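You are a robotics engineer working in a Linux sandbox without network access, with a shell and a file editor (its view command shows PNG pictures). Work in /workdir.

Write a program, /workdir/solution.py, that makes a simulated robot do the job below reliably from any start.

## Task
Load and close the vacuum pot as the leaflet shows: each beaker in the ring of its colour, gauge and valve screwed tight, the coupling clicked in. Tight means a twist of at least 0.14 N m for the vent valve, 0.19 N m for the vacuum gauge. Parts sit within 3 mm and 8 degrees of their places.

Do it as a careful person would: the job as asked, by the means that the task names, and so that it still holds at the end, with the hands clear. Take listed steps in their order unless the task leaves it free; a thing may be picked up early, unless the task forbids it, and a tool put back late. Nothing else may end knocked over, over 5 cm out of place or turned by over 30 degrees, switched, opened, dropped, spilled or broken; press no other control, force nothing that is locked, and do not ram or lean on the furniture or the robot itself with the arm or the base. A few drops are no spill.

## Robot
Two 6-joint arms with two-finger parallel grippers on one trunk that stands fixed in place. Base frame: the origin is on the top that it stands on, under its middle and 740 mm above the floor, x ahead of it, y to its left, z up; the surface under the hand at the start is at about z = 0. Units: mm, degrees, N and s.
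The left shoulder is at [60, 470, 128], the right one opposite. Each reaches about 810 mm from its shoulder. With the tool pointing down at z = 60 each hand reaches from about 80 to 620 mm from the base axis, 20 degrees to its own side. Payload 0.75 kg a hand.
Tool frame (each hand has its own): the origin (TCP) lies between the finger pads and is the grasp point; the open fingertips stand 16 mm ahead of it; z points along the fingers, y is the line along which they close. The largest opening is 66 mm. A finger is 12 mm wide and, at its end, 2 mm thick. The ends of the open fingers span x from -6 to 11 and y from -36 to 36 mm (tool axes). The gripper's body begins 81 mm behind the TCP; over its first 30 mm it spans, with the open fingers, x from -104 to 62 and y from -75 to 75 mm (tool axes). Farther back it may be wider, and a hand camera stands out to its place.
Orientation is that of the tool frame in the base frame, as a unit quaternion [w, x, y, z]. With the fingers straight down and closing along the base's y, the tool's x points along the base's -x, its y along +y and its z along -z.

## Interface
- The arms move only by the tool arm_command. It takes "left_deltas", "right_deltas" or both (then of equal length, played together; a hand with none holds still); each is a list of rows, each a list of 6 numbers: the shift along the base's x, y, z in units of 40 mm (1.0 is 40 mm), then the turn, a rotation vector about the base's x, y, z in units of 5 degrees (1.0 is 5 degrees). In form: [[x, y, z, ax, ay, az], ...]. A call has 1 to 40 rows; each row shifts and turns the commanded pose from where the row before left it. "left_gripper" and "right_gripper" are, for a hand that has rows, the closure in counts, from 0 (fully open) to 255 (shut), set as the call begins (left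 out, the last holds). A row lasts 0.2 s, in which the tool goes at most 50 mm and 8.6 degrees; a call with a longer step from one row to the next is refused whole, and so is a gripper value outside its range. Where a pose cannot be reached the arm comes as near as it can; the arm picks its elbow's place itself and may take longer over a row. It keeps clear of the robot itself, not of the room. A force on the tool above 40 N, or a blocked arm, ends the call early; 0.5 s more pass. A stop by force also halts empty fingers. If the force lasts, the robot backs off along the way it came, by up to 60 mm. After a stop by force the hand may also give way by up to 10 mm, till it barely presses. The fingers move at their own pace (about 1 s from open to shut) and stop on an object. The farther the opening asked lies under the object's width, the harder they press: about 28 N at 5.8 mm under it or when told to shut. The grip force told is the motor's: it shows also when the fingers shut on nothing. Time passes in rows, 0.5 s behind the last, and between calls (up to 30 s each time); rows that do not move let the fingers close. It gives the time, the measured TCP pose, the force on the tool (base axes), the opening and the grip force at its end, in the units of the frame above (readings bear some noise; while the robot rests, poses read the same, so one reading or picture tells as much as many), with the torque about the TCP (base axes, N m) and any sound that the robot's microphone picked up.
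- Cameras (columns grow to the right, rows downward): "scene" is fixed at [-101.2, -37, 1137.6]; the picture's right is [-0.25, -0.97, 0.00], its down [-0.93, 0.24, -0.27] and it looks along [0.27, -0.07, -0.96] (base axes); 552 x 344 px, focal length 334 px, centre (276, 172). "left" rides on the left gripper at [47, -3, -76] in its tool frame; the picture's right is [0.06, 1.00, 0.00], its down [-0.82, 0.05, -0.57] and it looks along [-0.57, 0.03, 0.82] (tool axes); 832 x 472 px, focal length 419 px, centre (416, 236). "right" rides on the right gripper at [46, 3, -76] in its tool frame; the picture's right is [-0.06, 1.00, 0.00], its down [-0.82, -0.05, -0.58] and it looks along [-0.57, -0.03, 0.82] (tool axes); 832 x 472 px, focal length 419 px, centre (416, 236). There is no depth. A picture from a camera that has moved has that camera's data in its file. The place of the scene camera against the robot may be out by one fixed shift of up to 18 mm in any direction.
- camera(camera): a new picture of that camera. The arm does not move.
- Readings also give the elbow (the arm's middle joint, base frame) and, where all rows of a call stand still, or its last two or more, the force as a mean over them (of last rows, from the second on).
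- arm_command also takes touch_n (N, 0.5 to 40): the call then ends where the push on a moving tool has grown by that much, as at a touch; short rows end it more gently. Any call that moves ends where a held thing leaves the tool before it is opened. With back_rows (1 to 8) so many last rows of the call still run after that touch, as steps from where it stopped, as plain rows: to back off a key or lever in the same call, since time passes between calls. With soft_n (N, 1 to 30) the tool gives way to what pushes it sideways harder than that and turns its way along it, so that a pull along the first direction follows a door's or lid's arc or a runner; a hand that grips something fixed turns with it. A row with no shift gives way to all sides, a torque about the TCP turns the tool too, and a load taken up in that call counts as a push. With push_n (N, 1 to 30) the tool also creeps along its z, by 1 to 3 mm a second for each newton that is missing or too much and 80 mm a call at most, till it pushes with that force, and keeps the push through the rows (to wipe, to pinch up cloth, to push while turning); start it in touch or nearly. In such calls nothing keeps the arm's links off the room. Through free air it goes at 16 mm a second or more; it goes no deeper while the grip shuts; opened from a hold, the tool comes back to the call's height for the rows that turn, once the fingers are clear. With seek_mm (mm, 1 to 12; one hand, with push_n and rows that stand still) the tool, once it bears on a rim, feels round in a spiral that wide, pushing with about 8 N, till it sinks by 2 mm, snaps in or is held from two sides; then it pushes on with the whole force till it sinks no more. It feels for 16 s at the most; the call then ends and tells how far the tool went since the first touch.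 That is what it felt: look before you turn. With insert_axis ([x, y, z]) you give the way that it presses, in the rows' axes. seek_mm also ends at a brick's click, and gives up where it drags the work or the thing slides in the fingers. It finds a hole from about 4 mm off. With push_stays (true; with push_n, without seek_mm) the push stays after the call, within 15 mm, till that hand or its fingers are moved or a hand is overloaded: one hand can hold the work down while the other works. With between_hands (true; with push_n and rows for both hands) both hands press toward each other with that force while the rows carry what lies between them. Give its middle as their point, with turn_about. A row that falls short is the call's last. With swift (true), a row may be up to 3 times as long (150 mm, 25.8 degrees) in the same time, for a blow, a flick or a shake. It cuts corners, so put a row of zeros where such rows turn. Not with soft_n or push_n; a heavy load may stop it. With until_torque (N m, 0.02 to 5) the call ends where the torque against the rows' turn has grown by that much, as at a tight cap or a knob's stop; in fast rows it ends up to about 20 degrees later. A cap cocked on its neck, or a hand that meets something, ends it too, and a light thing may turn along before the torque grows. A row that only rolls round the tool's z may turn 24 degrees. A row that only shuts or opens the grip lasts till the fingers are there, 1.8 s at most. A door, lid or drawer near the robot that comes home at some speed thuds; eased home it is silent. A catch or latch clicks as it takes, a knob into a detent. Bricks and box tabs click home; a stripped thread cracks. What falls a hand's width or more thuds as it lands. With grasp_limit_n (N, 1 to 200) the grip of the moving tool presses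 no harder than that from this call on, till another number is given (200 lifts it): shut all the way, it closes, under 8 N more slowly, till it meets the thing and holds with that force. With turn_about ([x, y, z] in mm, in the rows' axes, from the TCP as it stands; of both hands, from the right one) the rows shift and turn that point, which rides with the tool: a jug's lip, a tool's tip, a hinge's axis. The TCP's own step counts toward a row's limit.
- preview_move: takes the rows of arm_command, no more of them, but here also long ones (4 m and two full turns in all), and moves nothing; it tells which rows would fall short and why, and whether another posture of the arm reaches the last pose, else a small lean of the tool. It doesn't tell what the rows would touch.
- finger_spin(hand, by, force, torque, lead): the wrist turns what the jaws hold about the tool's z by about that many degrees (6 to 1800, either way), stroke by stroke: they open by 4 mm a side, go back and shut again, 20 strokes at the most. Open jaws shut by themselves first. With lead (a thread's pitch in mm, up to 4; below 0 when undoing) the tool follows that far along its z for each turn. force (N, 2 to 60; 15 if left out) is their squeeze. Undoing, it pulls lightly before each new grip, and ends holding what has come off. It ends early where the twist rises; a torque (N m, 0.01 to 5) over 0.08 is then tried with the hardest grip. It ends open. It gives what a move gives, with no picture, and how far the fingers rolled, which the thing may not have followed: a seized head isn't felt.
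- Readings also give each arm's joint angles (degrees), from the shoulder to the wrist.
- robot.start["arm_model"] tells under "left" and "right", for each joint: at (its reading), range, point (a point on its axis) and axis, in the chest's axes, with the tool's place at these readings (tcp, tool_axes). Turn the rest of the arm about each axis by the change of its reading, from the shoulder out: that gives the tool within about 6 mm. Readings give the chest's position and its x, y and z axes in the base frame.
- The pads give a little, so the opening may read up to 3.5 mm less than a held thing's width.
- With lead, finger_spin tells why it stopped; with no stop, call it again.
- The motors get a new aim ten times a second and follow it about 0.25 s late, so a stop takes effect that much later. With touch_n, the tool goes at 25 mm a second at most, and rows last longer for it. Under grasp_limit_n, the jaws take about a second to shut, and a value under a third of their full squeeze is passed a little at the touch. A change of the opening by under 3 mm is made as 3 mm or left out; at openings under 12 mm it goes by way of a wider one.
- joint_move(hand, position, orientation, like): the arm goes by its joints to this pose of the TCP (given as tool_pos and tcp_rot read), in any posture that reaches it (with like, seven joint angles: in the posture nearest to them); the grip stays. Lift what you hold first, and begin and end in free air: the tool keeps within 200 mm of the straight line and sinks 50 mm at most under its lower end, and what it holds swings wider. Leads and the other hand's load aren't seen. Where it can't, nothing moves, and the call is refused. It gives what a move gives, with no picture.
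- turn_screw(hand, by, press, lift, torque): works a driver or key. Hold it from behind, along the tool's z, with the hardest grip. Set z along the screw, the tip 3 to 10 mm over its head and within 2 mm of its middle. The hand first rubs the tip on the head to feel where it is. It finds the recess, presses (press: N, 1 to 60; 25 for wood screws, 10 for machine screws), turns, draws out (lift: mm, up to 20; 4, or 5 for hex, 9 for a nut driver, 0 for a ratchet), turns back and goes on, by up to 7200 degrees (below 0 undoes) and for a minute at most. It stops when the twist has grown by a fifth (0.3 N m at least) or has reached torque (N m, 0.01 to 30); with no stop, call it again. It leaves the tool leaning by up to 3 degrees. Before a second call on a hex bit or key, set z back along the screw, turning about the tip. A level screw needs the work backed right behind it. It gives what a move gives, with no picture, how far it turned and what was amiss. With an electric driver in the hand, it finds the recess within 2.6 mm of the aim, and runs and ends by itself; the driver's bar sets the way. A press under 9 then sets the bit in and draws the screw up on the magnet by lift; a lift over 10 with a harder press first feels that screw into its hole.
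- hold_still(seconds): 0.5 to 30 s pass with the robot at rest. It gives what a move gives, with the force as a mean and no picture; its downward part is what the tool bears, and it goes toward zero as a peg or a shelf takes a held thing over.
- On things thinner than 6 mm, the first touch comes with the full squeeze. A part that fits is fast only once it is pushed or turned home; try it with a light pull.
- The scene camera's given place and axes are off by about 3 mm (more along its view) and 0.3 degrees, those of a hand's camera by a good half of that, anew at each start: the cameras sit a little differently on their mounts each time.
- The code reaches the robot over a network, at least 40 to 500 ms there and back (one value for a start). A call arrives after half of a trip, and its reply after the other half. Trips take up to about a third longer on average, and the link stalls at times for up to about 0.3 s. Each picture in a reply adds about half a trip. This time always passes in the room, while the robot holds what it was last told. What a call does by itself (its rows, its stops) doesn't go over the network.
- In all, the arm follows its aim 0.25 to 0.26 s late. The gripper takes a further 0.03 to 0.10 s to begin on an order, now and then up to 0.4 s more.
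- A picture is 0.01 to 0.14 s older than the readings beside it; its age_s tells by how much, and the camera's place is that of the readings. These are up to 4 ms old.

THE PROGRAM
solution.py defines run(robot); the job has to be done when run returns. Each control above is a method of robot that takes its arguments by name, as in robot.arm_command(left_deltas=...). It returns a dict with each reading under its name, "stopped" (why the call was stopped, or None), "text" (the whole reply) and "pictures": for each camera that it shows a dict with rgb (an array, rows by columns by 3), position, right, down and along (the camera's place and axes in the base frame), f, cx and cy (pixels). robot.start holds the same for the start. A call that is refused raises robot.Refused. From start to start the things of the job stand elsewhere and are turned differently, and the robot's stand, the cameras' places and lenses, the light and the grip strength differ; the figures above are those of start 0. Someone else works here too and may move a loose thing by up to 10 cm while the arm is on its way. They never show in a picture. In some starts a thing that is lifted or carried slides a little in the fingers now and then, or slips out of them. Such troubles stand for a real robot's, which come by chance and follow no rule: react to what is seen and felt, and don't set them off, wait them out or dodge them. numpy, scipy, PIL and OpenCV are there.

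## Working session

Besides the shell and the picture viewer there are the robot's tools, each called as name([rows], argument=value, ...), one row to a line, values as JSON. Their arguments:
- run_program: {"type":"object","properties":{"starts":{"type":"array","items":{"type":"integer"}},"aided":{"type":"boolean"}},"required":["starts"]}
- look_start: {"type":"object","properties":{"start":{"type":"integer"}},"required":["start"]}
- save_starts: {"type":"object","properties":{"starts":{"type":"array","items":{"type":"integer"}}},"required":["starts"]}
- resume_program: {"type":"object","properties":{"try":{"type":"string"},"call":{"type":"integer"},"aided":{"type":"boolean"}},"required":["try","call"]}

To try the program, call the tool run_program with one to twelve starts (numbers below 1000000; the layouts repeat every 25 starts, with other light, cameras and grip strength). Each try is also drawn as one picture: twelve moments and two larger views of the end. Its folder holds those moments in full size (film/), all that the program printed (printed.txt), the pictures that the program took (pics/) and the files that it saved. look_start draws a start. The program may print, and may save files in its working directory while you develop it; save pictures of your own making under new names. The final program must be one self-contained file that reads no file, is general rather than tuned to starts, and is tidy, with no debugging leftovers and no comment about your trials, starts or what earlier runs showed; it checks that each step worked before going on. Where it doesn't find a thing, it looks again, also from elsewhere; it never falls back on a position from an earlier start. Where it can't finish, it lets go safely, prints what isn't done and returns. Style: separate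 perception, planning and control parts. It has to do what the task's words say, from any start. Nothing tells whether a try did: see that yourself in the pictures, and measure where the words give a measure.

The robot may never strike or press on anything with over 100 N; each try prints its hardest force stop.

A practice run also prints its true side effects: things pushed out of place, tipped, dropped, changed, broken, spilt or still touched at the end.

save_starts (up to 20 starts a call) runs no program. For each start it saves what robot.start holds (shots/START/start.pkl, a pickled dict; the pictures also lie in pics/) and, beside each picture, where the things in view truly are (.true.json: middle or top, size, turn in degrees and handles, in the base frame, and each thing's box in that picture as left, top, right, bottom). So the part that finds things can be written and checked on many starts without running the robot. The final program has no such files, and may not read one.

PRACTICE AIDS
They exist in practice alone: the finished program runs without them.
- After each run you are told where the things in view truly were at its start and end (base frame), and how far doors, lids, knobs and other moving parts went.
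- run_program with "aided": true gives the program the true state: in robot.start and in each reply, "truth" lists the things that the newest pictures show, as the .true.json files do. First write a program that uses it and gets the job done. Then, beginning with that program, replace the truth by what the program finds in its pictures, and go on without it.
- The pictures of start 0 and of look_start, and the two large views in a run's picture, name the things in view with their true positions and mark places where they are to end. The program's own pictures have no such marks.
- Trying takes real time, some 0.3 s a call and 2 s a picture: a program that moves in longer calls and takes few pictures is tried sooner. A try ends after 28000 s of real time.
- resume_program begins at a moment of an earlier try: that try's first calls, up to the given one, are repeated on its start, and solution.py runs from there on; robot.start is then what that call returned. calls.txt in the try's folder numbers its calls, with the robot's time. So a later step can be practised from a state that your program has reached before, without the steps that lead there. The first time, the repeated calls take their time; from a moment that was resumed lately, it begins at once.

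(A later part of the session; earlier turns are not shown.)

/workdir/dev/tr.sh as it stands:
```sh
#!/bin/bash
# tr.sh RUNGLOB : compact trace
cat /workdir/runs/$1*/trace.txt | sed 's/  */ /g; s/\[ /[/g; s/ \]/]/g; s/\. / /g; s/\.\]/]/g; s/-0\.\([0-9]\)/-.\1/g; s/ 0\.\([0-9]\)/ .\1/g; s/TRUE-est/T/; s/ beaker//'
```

```bash
cd /workdir; cat dev/x_lost.py; wc -l src/*.py solution.py; ls runs | tail -12; cat dev/sum.sh
```

```text
_fit=Job.fit
def _lost(self,part):
    R=self.arms['right'].robot; i=self.parts.index(part)
    mode=int(abs(R.start['right_tool_pos'][0]*10+R.start['left_tool_pos'][1]*10))%3 if MODE is None else MODE
    rng=np.random.default_rng(int(abs(R.start['right_tool_pos'][0]*10))+i)
    t=self.pot if (i+mode)%3==0 else part.thing
    d=rng.choice([8,14,30,60,90]) if t is not self.pot else rng.choice([8,14,30,50]); a=rng.uniform(-100,100)
    yaw=rng.uniform(-25,25)*t.shape.keyed*d/60
    t.place=shifted(t.place@pose([0,0,0],about_z(yaw)),d*direction(a)); R.say('INJECT',t.name,d,'%.0f yaw %.0f'%(a,yaw))
    return _fit(self,part)
Job.fit=_lost
MODE=None
   203 src/10_geometry.py
   295 src/20_perception.py
   467 src/25_scene.py
   281 src/30_control.py
   370 src/40_plan.py
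   524 src/50_job.py
  2255 solution.py
  4395 total
059_start134
059_start135
059_start136
060_start132
061_start137
061_start138
061_start139
061_start140
061_start141
061_start142
061_start143
061_start144
#!/bin/bash
# sum.sh RUNGLOB : key events
for d in /workdir/runs/$1*; do echo "== $(basename $d)"; /workdir/dev/tr.sh $(basename $d) | grep -E "^[0-9]+ [0-9]+ (${2:-SETBACK|MISSED|FOUND|TIGHT|END})|Error|^  File" | cut -c1-${3:-150}; done
```

run_program(starts=[145,146,147,148], aided=true)

```text
start 145: the program ran to its end; ended at 2202 s after 1428 calls; force stops 0; side effects: none; picture: runs/062_start145/film.png
truly, at the start (base frame, mm): vacuum pot middle [216.0, -26.0, 37.0], turned -86.0 degrees; beaker carrier middle [80.0, 175.0, 37.0], turned -87.0 degrees; red resin beaker middle [236.0, -311.0, 34.0], turned -90.0 degrees; red resin beaker middle [236.0, -239.0, 34.0], turned -90.0 degrees; grey resin beaker middle [164.0, -239.0, 34.0], turned -90.0 degrees; white resin beaker middle [164.0, -311.0, 34.0], turned -90.0 degrees; sealing ring middle [200.0, -275.0, 14.0], turned -90.0 degrees; acrylic lid middle [212.0, 300.0, 30.0], turned -87.0 degrees; vacuum gauge middle [35.0, -265.0, 36.0], turned -90.0 degrees; vent valve middle [35.0, -190.0, 36.0], turned -90.0 degrees; hose coupling middle [35.0, -340.0, 37.0], turned -90.0 degrees; vacuum lid board middle [155.0, 247.0, 4.0], turned -87.0 degrees
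truly, at the end (base frame, mm): vacuum pot middle [216.0, -26.0, 37.0], turned -86.0 degrees; beaker carrier middle [217.0, -28.0, 37.0], turned -84.0 degrees; red resin beaker middle [243.0, 7.0, 38.0], turned -79.0 degrees; red resin beaker middle [190.0, -61.0, 38.0], turned -90.0 degrees; grey resin beaker middle [251.0, -54.0, 38.0], turned -15.0 degrees; white resin beaker middle [184.0, 0.0, 38.0], turned -4.0 degrees; sealing ring middle [217.0, -26.0, 75.0], turned -86.0 degrees; acrylic lid middle [216.0, -27.0, 90.0], turned -88.0 degrees; vacuum gauge middle [216.0, -27.0, 123.0], turned 4.0 degrees; vent valve middle [214.0, 33.0, 123.0], turned 9.0 degrees; hose coupling middle [218.0, -87.0, 124.0], turned -104.0 degrees; beaker board middle [150.0, -276.0, 13.0], turned -90.0 degrees; vacuum lid board middle [155.0, 247.0, 4.0], turned -87.0 degrees; vacuum pot leaflet middle [440.0, -20.0, 133.0], turned -90.0 degrees
Setback: the carrier is not where it was.
Setback: the red beaker is not where it was.
Setback: the grey beaker is not where it was.
Setback: the red beaker is not where it was.
Setback: the lid is not where it was.
Setback: the vacuum gauge is not where it was.
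Setback: the hose coupling is not where it was.
The vacuum pot is loaded and closed.

start 146: the program ran to its end; ended at 3289 s after 1910 calls; force stops 0; side effects: none; picture: runs/062_start146/film.png
truly, at the start (base frame, mm): vacuum pot middle [183.0, -20.0, 37.0], turned -92.0 degrees; beaker carrier middle [66.0, 179.0, 37.0], turned -90.0 degrees; red resin beaker middle [236.0, -311.0, 34.0], turned -90.0 degrees; red resin beaker middle [236.0, -239.0, 34.0], turned -90.0 degrees; grey resin beaker middle [164.0, -239.0, 34.0], turned -90.0 degrees; white resin beaker middle [164.0, -311.0, 34.0], turned -90.0 degrees; sealing ring middle [200.0, -275.0, 14.0], turned -90.0 degrees; acrylic lid middle [205.0, 296.0, 30.0], turned -90.0 degrees; vacuum gauge middle [35.0, -265.0, 36.0], turned -90.0 degrees; vent valve middle [35.0, -190.0, 36.0], turned -90.0 degrees; hose coupling middle [35.0, -340.0, 37.0], turned -90.0 degrees; beaker board middle [150.0, -275.0, 13.0], turned -90.0 degrees; vacuum lid board middle [145.0, 247.0, 4.0], turned -90.0 degrees
truly, at the end (base frame, mm): vacuum pot middle [183.0, -20.0, 37.0], turned -92.0 degrees; beaker carrier middle [185.0, -21.0, 37.0], turned -92.0 degrees; red resin beaker middle [153.0, -50.0, 38.0], turned -89.0 degrees; grey resin beaker middle [214.0, -52.0, 38.0], turned -24.0 degrees; white resin beaker middle [156.0, 11.0, 38.0], turned -13.0 degrees; sealing ring middle [184.0, -20.0, 75.0], turned -86.0 degrees; acrylic lid middle [183.0, -21.0, 90.0], turned -89.0 degrees; vacuum gauge middle [183.0, -21.0, 123.0], turned -12.0 degrees; vent valve middle [182.0, 39.0, 123.0], turned -10.0 degrees; hose coupling middle [34.0, -334.0, 51.0], turned -95.0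 degrees; beaker board middle [150.0, -275.0, 13.0], turned -90.0 degrees; vacuum lid board middle [145.0, 247.0, 4.0], turned -90.0 degrees; vacuum pot leaflet middle [442.0, 36.0, 133.0], turned -84.0 degrees
Setback: the carrier hangs askew in the fingers.
Setback: the carrier hangs askew in the fingers.
Setback: the red beaker is not where it was.
Setback: the white beaker is not where it was.
Setback: the carrier is not where it was.
Setback: the red beaker is not where it was.
Setback: the sealing ring is not where it was.
Setback: the vacuum gauge is not where it was.
Setback: the vent valve is not where it was.
Setback: the lid is not where it was.
Setback: the pot is nowhere to be seen.
Setback: the pot is nowhere to be seen.
Setback: the pot is nowhere to be seen.
Setback: the pot is nowhere to be seen.
Setback: the pot is nowhere to be seen.
Setback: the pot is nowhere to be seen.
Setback: the pot is nowhere to be seen.
Setback: the pot is nowhere to be seen.
Setback: the pot is nowhere to be seen.
Giving up: the hose coupling could not be fitted. Not done: hose coupling

start 147: the program ran to its end; ended at 2223 s after 1466 calls; force stops 0; side effects: none; picture: runs/062_start147/film.png
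truly, at the start (base frame, mm): vacuum pot middle [188.0, -18.0, 37.0], turned -92.0 degrees; beaker carrier middle [76.0, 188.0, 37.0], turned -90.0 degrees; red resin beaker middle [236.0, -311.0, 34.0], turned -90.0 degrees; red resin beaker middle [236.0, -239.0, 34.0], turned -90.0 degrees; grey resin beaker middle [164.0, -239.0, 34.0], turned -90.0 degrees; white resin beaker middle [164.0, -311.0, 34.0], turned -90.0 degrees; sealing ring middle [200.0, -275.0, 14.0], turned -90.0 degrees; acrylic lid middle [215.0, 304.0, 30.0], turned -90.0 degrees; vacuum gauge middle [35.0, -265.0, 36.0], turned -90.0 degrees; vent valve middle [35.0, -190.0, 36.0], turned -90.0 degrees; hose coupling middle [35.0, -340.0, 37.0], turned -90.0 degrees; vacuum lid board middle [155.0, 255.0, 4.0], turned -90.0 degrees; beaker board middle [150.0, -275.0, 13.0], turned -90.0 degrees; vacuum pot leaflet middle [436.0, 67.0, 133.0], turned -91.0 degrees
truly, at the end (base frame, mm): vacuum pot middle [188.0, -18.0, 37.0], turned -92.0 degrees; beaker carrier middle [188.0, -18.0, 37.0], turned -91.0 degrees; red resin beaker middle [220.0, 12.0, 38.0], turned -89.0 degrees; red resin beaker middle [158.0, -47.0, 38.0], turned -100.0 degrees; grey resin beaker middle [219.0, -48.0, 38.0], turned -24.0 degrees; white resin beaker middle [159.0, 13.0, 38.0], turned -14.0 degrees; sealing ring middle [188.0, -19.0, 75.0], turned -86.0 degrees; acrylic lid middle [188.0, -20.0, 90.0], turned -92.0 degrees; vacuum gauge middle [188.0, -20.0, 123.0], turned -5.0 degrees; vent valve middle [190.0, 40.0, 123.0], turned -3.0 degrees; hose coupling middle [186.0, -80.0, 124.0], turned -104.0 degrees; beaker board middle [150.0, -277.0, 13.0], turned -90.0 degrees; vacuum lid board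 middle [155.0, 255.0, 4.0], turned -90.0 degrees; vacuum pot leaflet middle [436.0, 67.0, 133.0], turned -91.0 degrees
Setback: the carrier is not where it was.
Setback: the carrier is not where it was.
Setback: the red beaker is not where it was.
Setback: the pot is not where it was.
Setback: the lid is not where it was.
Setback: the vacuum gauge is not where it was.
Setback: the lid is not where it was.
Setback: the lid is not where it was.
Setback: the lid is not where it was.
Setback: the lid is not where it was.
The vacuum pot is loaded and closed.

start 148: the program ran to its end; ended at 2714 s after 1630 calls; force stops 0; side effects: none; picture: runs/062_start148/film.png
truly, at the start (base frame, mm): vacuum pot middle [201.0, -20.0, 37.0], turned -84.0 degrees; beaker carrier middle [72.0, 187.0, 37.0], turned -90.0 degrees; red resin beaker middle [236.0, -311.0, 34.0], turned -90.0 degrees; red resin beaker middle [236.0, -239.0, 34.0], turned -90.0 degrees; grey resin beaker middle [164.0, -239.0, 34.0], turned -90.0 degrees; white resin beaker middle [164.0, -311.0, 34.0], turned -90.0 degrees; sealing ring middle [200.0, -275.0, 14.0], turned -90.0 degrees; acrylic lid middle [210.0, 305.0, 30.0], turned -90.0 degrees; vacuum gauge middle [35.0, -265.0, 36.0], turned -90.0 degrees; vent valve middle [35.0, -190.0, 36.0], turned -90.0 degrees; beaker board middle [150.0, -275.0, 13.0], turned -90.0 degrees; vacuum lid board middle [150.0, 255.0, 4.0], turned -90.0 degrees
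truly, at the end (base frame, mm): vacuum pot middle [201.0, -21.0, 37.0], turned -84.0 degrees; beaker carrier middle [203.0, -21.0, 37.0], turned -84.0 degrees; red resin beaker middle [176.0, -54.0, 38.0], turned -76.0 degrees; grey resin beaker middle [237.0, -47.0, 38.0], turned -14.0 degrees; white resin beaker middle [170.0, 7.0, 38.0], turned -6.0 degrees; sealing ring middle [202.0, -21.0, 75.0], turned -85.0 degrees; acrylic lid middle [202.0, -22.0, 90.0], turned -85.0 degrees; vacuum gauge middle [202.0, -22.0, 123.0], turned -10.0 degrees; vent valve middle [196.0, 38.0, 123.0], turned 8.0 degrees; hose coupling middle [34.0, -336.0, 51.0], turned -96.0 degrees; beaker board middle [150.0, -277.0, 13.0], turned -90.0 degrees; vacuum lid board middle [150.0, 255.0, 4.0], turned -90.0 degrees; vacuum pot leaflet middle [432.0, 32.0, 133.0], turned -87.0 degrees
Setback: the carrier is not where it was.
Setback: the white beaker is not where it was.
Setback: the carrier is not where it was.
Setback: the sealing ring is not where it was.
Setback: the lid is not where it was.
Setback: the lid is not where it was.
Setback: the pot is nowhere to be seen.
Setback: the pot is nowhere to be seen.
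Setback: the pot is nowhere to be seen.
Setback: the pot is nowhere to be seen.
Setback: the pot is nowhere to be seen.
Setback: the pot is nowhere to be seen.
Setback: the pot is nowhere to be seen.
Setback: the pot is nowhere to be seen.
Setback: the pot is nowhere to be seen.
Giving up: the hose coupling could not be fitted. Not done: hose coupling
```

```bash
cd /workdir; dev/sum.sh 062 "INJECT|SETBACK|FOUND|END|VERIF" 140
```

```text
== 062_start145
56 110 INJECT carrier 90 -50 yaw -33
65 156 SETBACK the carrier is not where it was
125 294 FOUND carrier [82.5 173.9 7.7] 0 3 T [-2.5 1.1 .3] y-0 t0 z8
333 568 INJECT red 30 -50 yaw 0
342 586 SETBACK the red is not where it was
371 632 FOUND red [242.9 -310.6 8.3] 0 0 T [-6.9 -.4 -.3] y0 t0 z8
438 731 INJECT pot 8 -78 yaw 0
513 830 INJECT grey 90 4 yaw 0
520 842 SETBACK the grey is not where it was
549 890 FOUND grey [169.9 -239.2 7.8] 0 -0 T [-5.9 .2 .2] y0 t0 z8
618 983 INJECT red 14 86 yaw 0
625 995 SETBACK the red is not where it was
655 1044 FOUND red [242.1 -238.4 7.8] 0 -0 T [-6.1 -.6 .2] y0 t0 z8
723 1141 INJECT pot 8 8 yaw -2
814 1253 INJECT lid 14 -71 yaw 5
825 1273 SETBACK the lid is not where it was
856 1326 FOUND lid [213.2 299.9 8.3] 0 3 T [-1.2 .1 -.3] y-0 t0 z8
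935 1442 INJECT vacuum gauge 60 97 yaw 0
944 1459 SETBACK the vacuum gauge is not where it was
973 1509 FOUND vacuum gauge [41 -266.3 15.1] 0 -0 T [-6 1.3 -.1] y0 t0 z15
1143 1776 INJECT pot 14 96 yaw 2
1300 1994 INJECT hose coupling 90 -39 yaw 0
1307 2007 SETBACK the hose coupling is not where it was
1336 2054 FOUND hose coupling [42.1 -342.7 10.8] 0 0 T [-6.1 1.7 .2] y0 t0 z11
1426 2195 VERIFIED 2.1 .7 1.1 .6 .3 1.1 1.7 .7 .5 .5
1428 2202 END real 3082 cpu 314
== 062_start146
56 100 INJECT pot 8 -95 yaw 2
100 183 SETBACK the carrier hangs askew in the fingers
158 272 FOUND pot [190.7 -18.5 -2.2] 0 -3 T [-7.7 -1.5 2.2] y1 t0 z0
186 329 FOUND carrier [68.1 183.2 7.7] 0 1 T [-7.1 -2.2 .3] y0 t0 z8
232 415 SETBACK the carrier hangs askew in the fingers
282 495 FOUND pot [190 -18.2 -.3] 0 -2 T [-7 -1.7 .3] y0 t0 z0
310 552 FOUND carrier [68.3 183.3 7.8] 0 2 T [-7.3 -2.4 .2] y1 t0 z8
392 663 INJECT red 30 -52 yaw -0
401 678 SETBACK the red is not where it was
430 721 FOUND red [241.4 -237.5 7.9] 0 0 T [-5.4 -1.5 .1] y0 t0 z8
495 810 INJECT white 30 -51 yaw -0
502 821 SETBACK the white is not where it was
531 864 FOUND white [168.9 -309.4 7.8] 0 0 T [-4.9 -1.6 .2] y0 t0 z8
599 946 INJECT pot 50 -7 yaw 6
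623 980 SETBACK the carrier is not where it was
655 1030 FOUND pot [189.8 -18.3 -.2] 0 -3 T [-5.8 -1.7 .2] y1 t0 z0
707 1104 INJECT red 60 71 yaw 0
714 1115 SETBACK the red is not where it was
743 1158 FOUND red [240.3 -309.6 7.9] 0 -0 T [-4.3 -1.4 .1] y0 t0 z8
806 1247 INJECT sealing ring 30 -42 yaw 0
816 1265 SETBACK the sealing ring is not where it was
848 1315 FOUND sealing ring [204.4 -273.4 7.8] 0 2 T [-4.4 -1.6 .2] y0 t0 z8
912 1399 INJECT pot 8 11 yaw 2
1004 1499 INJECT vacuum gauge 60 -80 yaw -0
1013 1514 SETBACK the vacuum gauge is not where it was
1042 1559 FOUND vacuum gauge [39.4 -262.3 15.2] 0 0 T [-4.4 -2.7 -.2] y0 t0 z15
1205 1794 INJECT vent valve 90 -7 yaw -0
1212 1804 SETBACK the vent valve is not where it was
1241 1849 FOUND vent valve [39.8 -187.3 14.9] 0 -0 T [-4.8 -2.7 .1] y0 t0 z15
1363 2042 INJECT pot 30 43 yaw 4
1386 2077 SETBACK the lid is not where it was
1443 2191 SETBACK the pot is nowhere to be seen
1500 2325 SETBACK the pot is nowhere to be seen
1557 2456 SETBACK the pot is nowhere to be seen
1614 2585 SETBACK the pot is nowhere to be seen
1671 2718 SETBACK the pot is nowhere to be seen
1728 2852 SETBACK the pot is nowhere to be seen
1785 2984 SETBACK the pot is nowhere to be seen
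1842 3116 SETBACK the pot is nowhere to be seen
1899 3247 SETBACK the pot is nowhere to be seen
1900 3262 SETBACK the hose coupling could not be fitted
1910 3289 END real 5017 cpu 670
== 062_start147
56 103 INJECT carrier 30 26 yaw 9
65 147 SETBACK the carrier is not where it was
96 197 FOUND carrier [70.4 187.5 7.8] 0 -1 T [5.6 .5 .2] y1 t0 z8
174 318 INJECT red 14 -78 yaw 0
248 408 INJECT pot 30 63 yaw 9
270 442 SETBACK the carrier is not where it was
302 492 FOUND pot [182.2 -19.2 -.6] 0 -2 T [5.8 1.2 .6] y-0 t0 z0
354 569 INJECT grey 8 99 yaw -0
431 660 INJECT red 30 57 yaw -0
438 671 SETBACK the red is not where it was
468 716 FOUND red [229.7 -240.1 8.1] 0 0 T [6.3 1.1 -.1] y0 t0 z8
540 810 INJECT pot 50 31 yaw 8
566 849 SETBACK the pot is not where it was
600 904 FOUND pot [182.2 -19.1 -.3] 0 -2 T [5.8 1.1 .3] y-0 t0 z0
655 976 INJECT lid 14 -60 yaw -6
666 994 SETBACK the lid is not where it was
698 1046 FOUND lid [210.2 303.4 8.4] 0 -1 T [4.8 .6 -.4] y1 t0 z8
766 1141 INJECT vacuum gauge 90 21 yaw 0
775 1156 SETBACK the vacuum gauge is not where it was
804 1201 FOUND vacuum gauge [28.6 -265.6 15.3] 0 -0 T [6.4 .6 -.3] y0 t0 z15
957 1432 INJECT pot 30 4 yaw -1
979 1466 SETBACK the lid is not where it was
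1008 1515 FOUND pot [182.3 -16.8 -6.7] 0 -2 T [5.7 -1.2 6.7] y0 t0 z0
1053 1590 SETBACK the lid is not where it was
1087 1645 FOUND pot [182.8 -16.5 -4.4] 0 0 T [5.2 -1.5 4.4] y-2 t0 z0
1138 1728 SETBACK the lid is not where it was
1170 1780 FOUND pot [181.3 -18.3 -3.2] 0 -2 T [6.7 .3 3.2] y-0 t0 z0
1301 1976 INJECT hose coupling 14 82 yaw 0
1370 2061 SETBACK the lid is not where it was
1403 2112 FOUND pot [182.9 -18.5 .5] 0 -2 T [5.1 .5 -.5] y0 t0 z0
1464 2216 VERIFIED .7 .4 .7 1.4 .9 1.1 1.8 .8 .5 .7
1466 2223 END real 3332 cpu 324
== 062_start148
56 100 INJECT carrier 14 -37 yaw -5
65 144 SETBACK the carrier is not where it was
97 194 FOUND carrier [72.5 187.4 7.8] 0 0 T [-.5 -.4 .2] y-0 t0 z8
183 312 INJECT pot 14 63 yaw -2
251 394 INJECT white 30 -72 yaw 0
258 405 SETBACK the white is not where it was
287 447 FOUND white [164.8 -311 8] 0 0 T [-.8 -0 -0] y0 t0 z8
352 525 INJECT grey 14 70 yaw -0
416 599 INJECT pot 50 -60 yaw -10
438 630 SETBACK the carrier is not where it was
470 677 FOUND pot [202.8 -19.5 .5] 0 5 T [-1.8 -.5 -.5] y1 t0 z0
519 748 INJECT sealing ring 30 -30 yaw 0
529 765 SETBACK the sealing ring is not where it was
561 814 FOUND sealing ring [201.3 -274 7.8] 0 -2 T [-1.3 -1 .2] y0 t0 z8
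646 917 INJECT lid 14 -7 yaw 1
727 1005 INJECT pot 30 84 yaw 2
755 1048 SETBACK the lid is not where it was
785 1096 FOUND pot [202.6 -18.8 .6] 0 6 T [-1.6 -2.2 -.6] y0 t0 z0
956 1321 INJECT vent valve 14 -67 yaw -0
1073 1478 INJECT hose coupling 14 -22 yaw 0
1100 1517 SETBACK the lid is not where it was
1160 1632 SETBACK the pot is nowhere to be seen
1217 1762 SETBACK the pot is nowhere to be seen
1274 1893 SETBACK the pot is nowhere to be seen
1331 2025 SETBACK the pot is nowhere to be seen
1388 2154 SETBACK the pot is nowhere to be seen
1445 2286 SETBACK the pot is nowhere to be seen
1502 2413 SETBACK the pot is nowhere to be seen
1559 2539 SETBACK the pot is nowhere to be seen
1616 2668 SETBACK the pot is nowhere to be seen
1617 2682 SETBACK the hose coupling could not be fitted
1630 2714 END real 4172 cpu 497
```

```bash
cd /workdir; cat src/25_scene.py
```

```text
# --------------------------------------------------------------------------------------
# Perception: where the things are
# --------------------------------------------------------------------------------------

def motions(offsets):
    """Poses of shifts and rotation vectors, six numbers each."""
    offsets = np.asarray(offsets, float)
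    result = np.tile(np.eye(4), offsets.shape[:-1] + (1, 1))
    result[..., :3, :3] = Rotation.from_rotvec(np.radians(offsets[..., 3:])).as_matrix()
    result[..., :3, 3] = offsets[..., :3]
    return result


def offset_between(first, second):
    return pose_error(np.eye(4), inverse(first) @ second)


def variances(sideways, height, tilt, yaw):
    return np.diag(np.square([sideways, sideways, height, tilt, tilt, yaw], dtype=float))


def in_grip(along_pads, across_pads, swing, twist):
    """Covariance, in the tool's frame, of a thing that slides, swings and twists between the pads."""
    return np.diag(np.square([0.6 * along_pads, across_pads, along_pads, 0.25 * swing, swing, twist], dtype=float))


def carried(place):
    """How small motions of a frame show as motions of something fixed to it at `place`."""
    back = place[:3, :3].T
    return np.block([[back, back @ np.radians(np.cross(place[:3, 3], np.eye(3)))], [np.zeros((3, 3)), back]])


SEARCH_REACH = 190.0
STANDING = variances(2, 0.1, 0.05, 2)
MISLAID = variances(30, 0.1, 0.05, 30)


def grid(*axes):
    return np.array(np.meshgrid(*axes, indexing="ij"), float).reshape(len(axes), -1).T


def steps_within(reach, step):
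    count = int(np.ceil(reach / step))
    return np.arange(-count, count + 1) * step


def upright(place, z):
    return pose([place[0, 3], place[1, 3], z], about_z(yaw_of(place)))


class Thing:
    """Something on the table. Its `place` is given against the tool of the arm that holds it (`holder`), or
    against the thing that it has been put on (`base`), or else in the base frame."""

    def __init__(self, name, shape, foot_z):
        self.name, self.shape, self.foot_z = name, shape, foot_z
        self.postures = [shape] + TOPPLED.get(shape, [])
        self.place = pose([0, 0, foot_z])
        self.holder = self.base = None
        self.known = False

    @property
    def pose(self):
        if self.holder:
            return self.holder.tool @ self.place
        return self.base.pose @ self.place if self.base else self.place

    @property
    def toppled(self):
        return self.shape is not self.postures[0]

    @property
    def stack(self):
        """The thing itself and all that it rests on."""
        return [self] + (self.base.stack if self.base else [])

    @property
    def position(self):
        return self.pose[:3, 3]

    def rides_with(self, picture):
        """Whether it is held by the hand whose camera took the picture."""
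        return self.holder is not None and self.holder.calibration is picture.calibration

    def seen_from(self, picture):
        """Its pose in a picture's camera frame."""
        if self.rides_with(picture):
            return inverse(picture.calibration.camera_in_tool()) @ self.place
        return inverse(picture.camera) @ self.pose

    def pixel_size(self, picture):
        """How many mm a pixel spans at its top."""
        return np.linalg.norm(apply(self.seen_from(picture), [0, 0, self.shape.height])) / picture.focal


class Sighting:
    """A shape fitted to the edges of one picture.

    `seen` is its pose in the camera's frame; an offset d from there has the log likelihood
    pull.d - d.information.d / 2. `support` is the share of its edges in view that the picture bears out.
    """

    def __init__(self, picture, outline, start, prior, window):
        self.picture, self.seen = picture, start
        self.information, self.pull = np.zeros((6, 6)), np.zeros(6)
        self.support = self.count = 0
        points, tangents, numbers = outline
        stiffness = np.linalg.inv(prior)
        for width in np.r_[np.geomspace(window, 2.0, 2 + int(window / 2)), 2.0]:
            shown = picture.shows(apply(self.seen, points))
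            shown &= np.bincount(numbers, shown)[numbers] > 3
            if shown.sum() < 12:
                self.support = 0
                return
            self._refine(points[shown], tangents[shown], numbers[shown], width, start, stiffness)

    @property
    def merit(self):
        return self.support ** 4 * self.count

    def _refine(self, points, tangents, numbers, window, start, stiffness):
        """One robust step. Each edge has an offset of its own, for errors of the model and for blur."""
        picture, rotation = self.picture, self.seen[:3, :3]
        placed = apply(self.seen, points)
        normals = picture.normals(placed, tangents @ rotation.T)
        misfit, quality = picture.edges_near(picture.project(placed), normals, window)
        scale = picture.focal / placed[:, 2:]
        outward = scale * np.c_[normals, -(normals * placed[:, :2]).sum(axis=1) / placed[:, 2]] @ rotation
        own = numbers[:, None] == np.unique(numbers)
        slopes = np.c_[outward, np.radians(np.cross(points, outward)), own]
        restraint = np.diag(np.r_[np.zeros(6), 1 / (0.25 ** 2 + (0.12 * (scale.T @ own)[0] / own.sum(axis=0)) ** 2)])
        prior = np.pad(stiffness, (0, own.shape[1]))
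        drift = np.pad(offset_between(start, self.seen), (0, own.shape[1]))
        noise, step = window / 4, np.zeros(slopes.shape[1])
        for _ in range(4):
            weights = quality / (noise ** 2 + (misfit - slopes @ step) ** 2)
            normal = slopes.T @ (weights[:, None] * slopes) + restraint
            step = np.linalg.solve(normal + prior, slopes.T @ (weights * misfit) - prior @ drift)
        self.seen = self.seen @ motions(step[:6])
        self.information = normal[:6, :6] - normal[:6, 6:] @ np.linalg.solve(normal[6:, 6:], normal[6:, :6])
        self.pull = stiffness @ (drift + step)[:6]
        self.count = len(points)
        self.support = float(np.mean((quality > 0) & (np.abs(misfit - slopes @ step) < 0.8)))


class Scene:
    """A Kalman filter over the errors of both arms and the places of all things."""

    GATE = 30.0
    NOISE = variances(0.15, 0.25, 0.15, 0.15)

    def __init__(self, calibrations, things):
        self.calibrations, self.things = list(calibrations), list(things)
        sizes = [len(Calibration.SPREAD)] * len(self.calibrations) + [6] * len(self.things)
        self.slots = {member: slice(end - size, end)
                      for member, size, end in zip(self.calibrations + self.things, sizes, np.cumsum(sizes))}
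        self.covariance = np.zeros((sum(sizes), sum(sizes)))
        self.dice = np.random.default_rng(0)
        for calibration in self.calibrations:
            self.forget(calibration, np.diag(Calibration.SPREAD ** 2))

    def forget(self, member, covariance):
        """Keep the estimate of an arm's errors or of a thing's place, but start its uncertainty afresh."""
        slot = self.slots[member]
        self.covariance[slot, :] = self.covariance[:, slot] = 0
        self.covariance[slot, slot] = covariance

    def loosen(self, thing, covariance):
        """Allow for a motion of a thing, in its own frame or if held in the tool's. A round one's turn is left out."""
        frame = carried(thing.place) if thing.holder else np.eye(6)
        frame[5] *= thing.shape.keyed
        self.covariance[self.slots[thing], self.slots[thing]] += frame @ covariance @ frame.T

    def put(self, thing, place, covariance, holder=None, base=None):
        thing.place, thing.holder, thing.base, thing.known = place, holder, base, True
        self.forget(thing, 0)
        self.loosen(thing, covariance)

    def slopes(self, thing, picture):
        """How the thing's pose in a picture depends on the state."""
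        seen = thing.seen_from(picture)
        slopes = np.zeros((6, len(self.covariance)))
        for member in thing.stack:
            slopes[:, self.slots[member]] = carried(inverse(member.pose) @ thing.pose)
        for calibration in {picture.calibration, thing.holder.calibration if thing.holder else picture.calibration}:
            for index, errors in enumerate(np.eye(len(Calibration.SPREAD)) * 1e-3):
                calibration.errors += errors
                slopes[:, self.slots[calibration].start + index] = offset_between(seen, thing.seen_from(picture)) / 1e-3
                calibration.errors -= errors
        return slopes

    def uncertainty(self, thing, picture):
        slopes = self.slopes(thing, picture)
        return slopes @ self.covariance @ slopes.T + self.NOISE

    def fuse(self, thing, sighting, roughness=1.0):
        """Take a sighting in, unless it is too surprising; returns how surprising it is."""
        slopes = self.slopes(thing, sighting.picture)
        shared = self.covariance @ slopes.T
        expected = slopes @ shared + self.NOISE * roughness ** 2
        information = sighting.information
        predicted = offset_between(sighting.seen, thing.seen_from(sighting.picture))
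        gain = np.linalg.inv(np.eye(6) + information @ expected)
        force = gain @ (sighting.pull - information @ predicted)
        final = predicted + expected @ force
        surprise = final @ information @ final - 2 * sighting.pull @ final + force @ expected @ force
        if surprise < self.GATE:
            change = shared @ force
            self.covariance -= shared @ gain @ information @ shared.T
            self.covariance = (self.covariance + self.covariance.T) / 2
            for calibration in self.calibrations:
                calibration.errors += change[self.slots[calibration]]
            for other in self.things:
                other.place = other.place @ motions(change[self.slots[other]])
            if thing.holder:
                meant = sighting.seen @ motions(predicted + slopes @ change)
                thing.place = thing.place @ motions(offset_between(thing.seen_from(sighting.picture), meant))
        return surprise

    def hidden(self, thing, seen, points, picture):
        """Which points of a thing, at the pose `seen`, lie behind itself or another thing."""
        hidden = thing.shape.hides(points, inverse(seen)[:3, 3])
        for other in self.things:
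            if other.known and other is not thing:
                to_other = inverse(other.seen_from(picture))
                hidden |= other.shape.hides(apply(to_other @ seen, points), to_other[:3, 3])
        return hidden

    def fit(self, thing, picture, seen, prior, window):
        points, tangents, numbers = thing.shape.outline(inverse(seen)[:3, 3])
        open_view = ~self.hidden(thing, seen, points, picture)
        return Sighting(picture, (points[open_view], tangents[open_view], numbers[open_view]), seen, prior, window)

    def match(self, thing, picture, poses, blur):
        """How well the picture's edges and colours go with the thing at each of many poses in the camera's frame."""
        shape = thing.shape
        kept = ~shape.hides(shape.sketch[0], inverse(poses[len(poses) // 2])[:3, 3])
        points, tangents = (part[kept].astype(np.float32) for part in shape.sketch)

        def scores(batch):
            rotations, origins = batch[:, :3, :3].transpose(0, 2, 1), batch[:, None, :3, 3]
            placed = points @ rotations + origins
            across, down = picture.normals(placed, tangents @ rotations).T
            straight, slanted = picture.measure("edges", blur, placed).T
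            edges = np.sum(straight * (across ** 2 - down ** 2) + slanted * 2 * across * down, axis=0)
            colours = sum(picture.measure(colour, blur, patch.astype(np.float32) @ rotations + origins).mean(axis=1)
                          for colour, patch in shape.patches)
            return edges / max(len(points), 1) + 0.6 * colours / max(len(shape.patches), 1)

        batches = np.array_split(poses.astype(np.float32), len(poses) // 800 + 1)
        return np.concatenate([scores(batch) for batch in batches])

    def search(self, thing, pictures, reach, turning=0.0):
        """The offsets from its place, within `reach` and `turning`, at which the thing matches the pictures best."""
        views = [(picture, thing.seen_from(picture)) for picture in pictures]
        pixel = min(thing.pixel_size(picture) for picture in pictures)
        deviations = np.sqrt(np.diag(self.uncertainty(thing, pictures[0])))
        rise, tilt = deviations[2], deviations[3:5].max()
        rises = [0.0] if rise * thing.shape.radius < 500 * pixel ** 2 else [-1.3 * rise, 0.0, 1.3 * rise]

        def scores(offsets, step):
            blur, poses = float(np.ceil(1.1 * step / pixel)) / 2, motions(offsets)
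            return sum(self.match(thing, picture, seen @ poses, blur) for picture, seen in views)

        def refine(peak):
            for scale in (1.0, 0.7, 0.45, 0.3):
                fineness = max(scale * step, 2 * pixel)
                if thing.shape.keyed and scale in (1.0, 0.45):
                    shifts = steps_within(2 * step * (scale == 1.0 and thing.shape.radius < 50), step)
                    near = grid(peak[0] + shifts, peak[1] + shifts, *peak[2:5], steps_within(turning, fineness))
                    peak = near[np.argmax(scores(near, fineness))]
                ray = inverse(views[0][1] @ motions(peak))[:3, 3]
                spread = [step / 2, step / 2, rise, tilt, tilt, step * thing.shape.keyed]
                draws = scale * self.dice.normal(size=(150, 6)) * spread
                draws[:, :2] += draws[:, 2:3] * np.clip(ray[:2] / ray[2], -2, 2)
                near = peak + np.vstack([np.zeros(6), draws])
                rated = scores(near, fineness)
                peak = near[np.argmax(rated)]
            return rated.max(), peak

        step = max(4 * pixel, reach / (50 if thing.shape.radius < 50 else 32))
        offsets = grid(steps_within(reach, step), steps_within(reach, step), rises, 0, 0, 0)
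        offsets = offsets[self.is_vacant(thing, apply(thing.pose, offsets[:, :3]))]
        coarse, found = scores(offsets, step) if len(offsets) else np.zeros(1), []
        least = max(0.6 * coarse.max(), 0.02)
        while len(found) < 5 and coarse.max() > least:
            peak = offsets[np.argmax(coarse)]
            coarse[np.hypot(*(offsets - peak)[:, :2].T) < 2.5 * step] = -np.inf
            found.append(refine(peak))
        found.sort(key=lambda candidate: -candidate[0])
        return [peak for score, peak in found if score >= 0.8 * found[0][0]]

    def search_grip(self, thing, picture, spread):
        """The offsets, drawn from the uncertainty of a held thing's place, at which it matches the picture best."""
        seen, root = thing.seen_from(picture), np.linalg.cholesky(spread)

        def ranked(centre, scale, count, blur):
            offsets = centre + scale * self.dice.normal(size=(count, 6)) @ root.T
            return offsets[np.argsort(-self.match(thing, picture, seen @ motions(offsets), blur))]

        offsets, peaks = ranked(np.zeros(6), 1.2, 5000, 3.0), []
        poses = seen @ motions(offsets)
        points = thing.shape.sketch[0][::4]
        pixels = picture.project(points @ poses[:, :3, :3].transpose(0, 2, 1) + poses[:, None, :3, 3])
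        while len(peaks) < 12 and len(offsets):
            peaks.append(offsets[0])
            apart = np.linalg.norm(pixels - pixels[0], axis=2).mean(axis=1) > 5
            offsets, pixels = offsets[apart], pixels[apart]
        for scale, blur in ((0.3, 2.0), (0.15, 1.5), (0.07, 1.0)):
            peaks = [ranked(peak, scale, 120, blur)[0] for peak in peaks]
        return [np.zeros(6)] + peaks

    def is_vacant(self, thing, positions):
        """Whether no other thing of a like size is known to stand at each of the positions."""
        vacant = np.ones(len(positions), bool)
        for other in self.things:
            if other.known and other is not thing and max(other.shape.radius, thing.shape.radius) < 30:
                apart = positions - other.position
                vacant &= (np.hypot(apart[:, 0], apart[:, 1]) > other.shape.radius) | (np.abs(apart[:, 2]) > 30)
        return vacant

    def sight(self, thing, picture, reach=0.0, turning=0.0):
        """Fit the thing where it is expected, or within `reach` of there; None if it does not show."""
        seen, spread = thing.seen_from(picture), self.uncertainty(thing, picture)
        pixel = thing.pixel_size(picture)
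        deviations = np.sqrt(np.diag(spread))
        reach, turning = max(reach, 3 * deviations[:2].max()), max(turning, min(3 * deviations[5], 180))
        blur = np.hypot(0.5 * deviations[2], thing.shape.radius * np.radians(deviations[3:5].max())) / pixel
        if thing.holder and max(reach, 3 * deviations[2]) > 6 * pixel:
            offsets = self.search_grip(thing, picture, spread)
        elif reach > 3 * pixel and not thing.holder:
            offsets = self.search(thing, [picture], reach, turning)
        else:
            offsets = [np.zeros(6)]
        support, share = (0.55, 0.15) if reach > 6 else (0.42, 0.05)
        if thing.rides_with(picture):
            support = 0.62 if reach > 9 else 0.72
        prior = spread + variances(3 * pixel, 0.1, 0.1, 1.5)
        windows = [3.5] if blur < 1.5 else [3.5, 7.0]
        fits = [self.fit(thing, picture, seen @ motions(offset), prior, window)
                for offset in offsets for window in windows]
        fits = [fit for fit in fits if fit.support > support and fit.count >= max(20, share * thing.shape.size)]
        return max(fits, key=lambda fit: fit.merit, default=None)

    def observe(self, thing, picture):
        """Refine a known thing's place, and the arm's errors, by a picture; returns whether it showed there.

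        From afar, edges that lie close together get mixed up, so a poor fit counts as a rough one, not as a move.
        """
        sighting = self.sight(thing, picture)
        roughnesses = (1, 3) if thing.holder is None and thing.pixel_size(picture) > 0.45 else (1,)
        return sighting is not None and any(self.fuse(thing, sighting, rough) < self.GATE for rough in roughnesses)

    def track(self, things, pictures, drifts):
        """Observe a thing and what it rests on, allowing ever more drift until it shows; returns those that showed."""
        missing = list(things)
        for drift in drifts:
            covariance, sought = self.covariance.copy(), missing
            for thing in sought:
                self.loosen(thing, drift)
            missing = [thing for thing in sought if not any([self.observe(thing, picture) for picture in pictures])]
            if missing == sought:
                self.covariance = covariance
            if things[0] not in missing:
                break
        return [thing for thing in things if thing not in missing]

    def calibrate(self, anchor, pictures):
        """A first estimate of an arm's errors from one large thing, which may be moved between two pictures."""
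        calibration, height = pictures[0].calibration, anchor.place[2, 3]
        sightings = []
        for picture in pictures:
            sighting = self.sight(anchor, picture, SEARCH_REACH, 40 if sightings else 180)
            if sighting and sighting.support > 0.6:
                sightings.append(sighting)
                anchor.place = upright(picture.camera @ sighting.seen, height)
        if len(sightings) < 4:
            return False

        def explain(moved_at):
            calibration.errors[:] = 0
            for roughness in (20, 6, 4):
                self.forget(calibration, np.diag(Calibration.SPREAD ** 2))
                cost = 8.0 if moved_at else 0.0
                for number, sighting in enumerate(sightings):
                    if number in (0, moved_at):
                        self.put(anchor, upright(sighting.picture.camera @ sighting.seen, height), MISLAID)
                    cost += min(self.fuse(anchor, sighting, roughness), self.GATE)
            return cost + np.sum((calibration.errors / Calibration.SPREAD) ** 2)

        explain(min(range(len(sightings)), key=explain))
        return True

    def discover(self, thing, pictures, reach):
        """Look for a standing thing, with all that it rests on, within `reach` of its place in several pictures."""
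        bottom, origin = thing.stack[-1], thing.pose
        place = bottom.place
        for offset in self.search(thing, pictures, reach, 180):
            bottom.place = upright(origin @ motions(offset) @ inverse(origin) @ place, place[2, 3] + offset[2])
            if any(self.sight(thing, picture) for picture in pictures):
                return True
        bottom.place = place
        return False

    def recognise(self, thing, landmark, pictures, around, reach):
        """Find a thing by a landmark on it: within `reach` of a pose, there or on the ground, in any posture."""
        guesses = [(thing.shape, around[2, 3]), (thing.postures[0], thing.foot_z)]
        guesses += [(shape, BOARD_TOP / 2 + shape.rest()) for shape in thing.postures[1:]]
        best = 0.0, thing.shape, around
        for thing.shape, height in guesses:
            self.put(thing, at_height(around, height), variances(2, 4, 1.5 if thing.toppled else 0.05, 2))
            if self.discover(landmark, pictures, reach):
                for thing.place in [thing.place] + [thing.place @ pose([0, 0, 0], about_z(180))] * thing.toppled:
                    sightings = (self.sight(landmark, picture) for picture in pictures)
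                    merit = sum(sighting.merit for sighting in sightings if sighting)
                    if merit > max(best[0], 0.3 * landmark.shape.size):
                        best = merit, thing.shape, thing.place
        merit, thing.shape, place = best
        self.put(thing, place, variances(1.5, 1, 1.5 if thing.toppled else 0.05, 2))
        if merit and landmark.shape.key:
            self.orient(landmark, pictures)
        thing.known = merit > 0
        return thing.known

    def reconcile(self, pictures, roughness):
        """Estimate everything afresh from pictures of standing things, starting from what is known so far."""
        things = [thing for thing in self.things if thing.known]
        sightings = [(thing, self.sight(thing, picture)) for picture in pictures for thing in things]
        sightings = sorted((pair for pair in sightings if pair[1]), key=lambda pair: -pair[1].support * pair[1].count)
        for calibration in self.calibrations:
            self.forget(calibration, np.diag(Calibration.SPREAD ** 2))
        for thing in things:
            self.put(thing, upright(thing.place, thing.foot_z), MISLAID)
        for thing, sighting in sightings:
            self.fuse(thing, sighting, roughness)

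    def tone(self, thing, points, picture, channel):
        """A colour channel of the picture at points of a thing, leaving out glare; NaN where they do not show."""
        seen = thing.seen_from(picture)
        shown = picture.shows(apply(seen, points))
        if shown.any():
            shown &= ~self.hidden(thing, seen, points + [0, 0, 0.5], picture)
        if shown.mean() < 0.3:
            return np.nan
        return np.percentile(sample(picture.tones[channel], picture.project(apply(seen, points[shown]))[None]), 30)

    def orient(self, thing, pictures):
        """Turn a thing that is not round, with all that it rests on, to where its key and then its edges show best."""
        turns, channel, high, low = thing.shape.key
        bottom = thing.stack[-1]

        def contrast(picture):
            return np.nan_to_num(self.tone(thing, high, picture, channel) - self.tone(thing, low, picture, channel))

        def agreement(picture):
            fit = self.fit(thing, picture, thing.seen_from(picture), variances(1.5, 0.5, 0.3, 0.5), 3.0)
            return fit.support * fit.count

        for angles, rate in ((turns, contrast), (steps_within(10, 1.5), agreement)):
            places = [bottom.place @ pose([0, 0, 0], about_z(angle)) for angle in angles]
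            ratings = np.zeros(len(places))
            for picture in pictures:
                for index, bottom.place in enumerate(places):
                    ratings[index] += rate(picture)
            bottom.place = places[np.argmax(ratings)]
```

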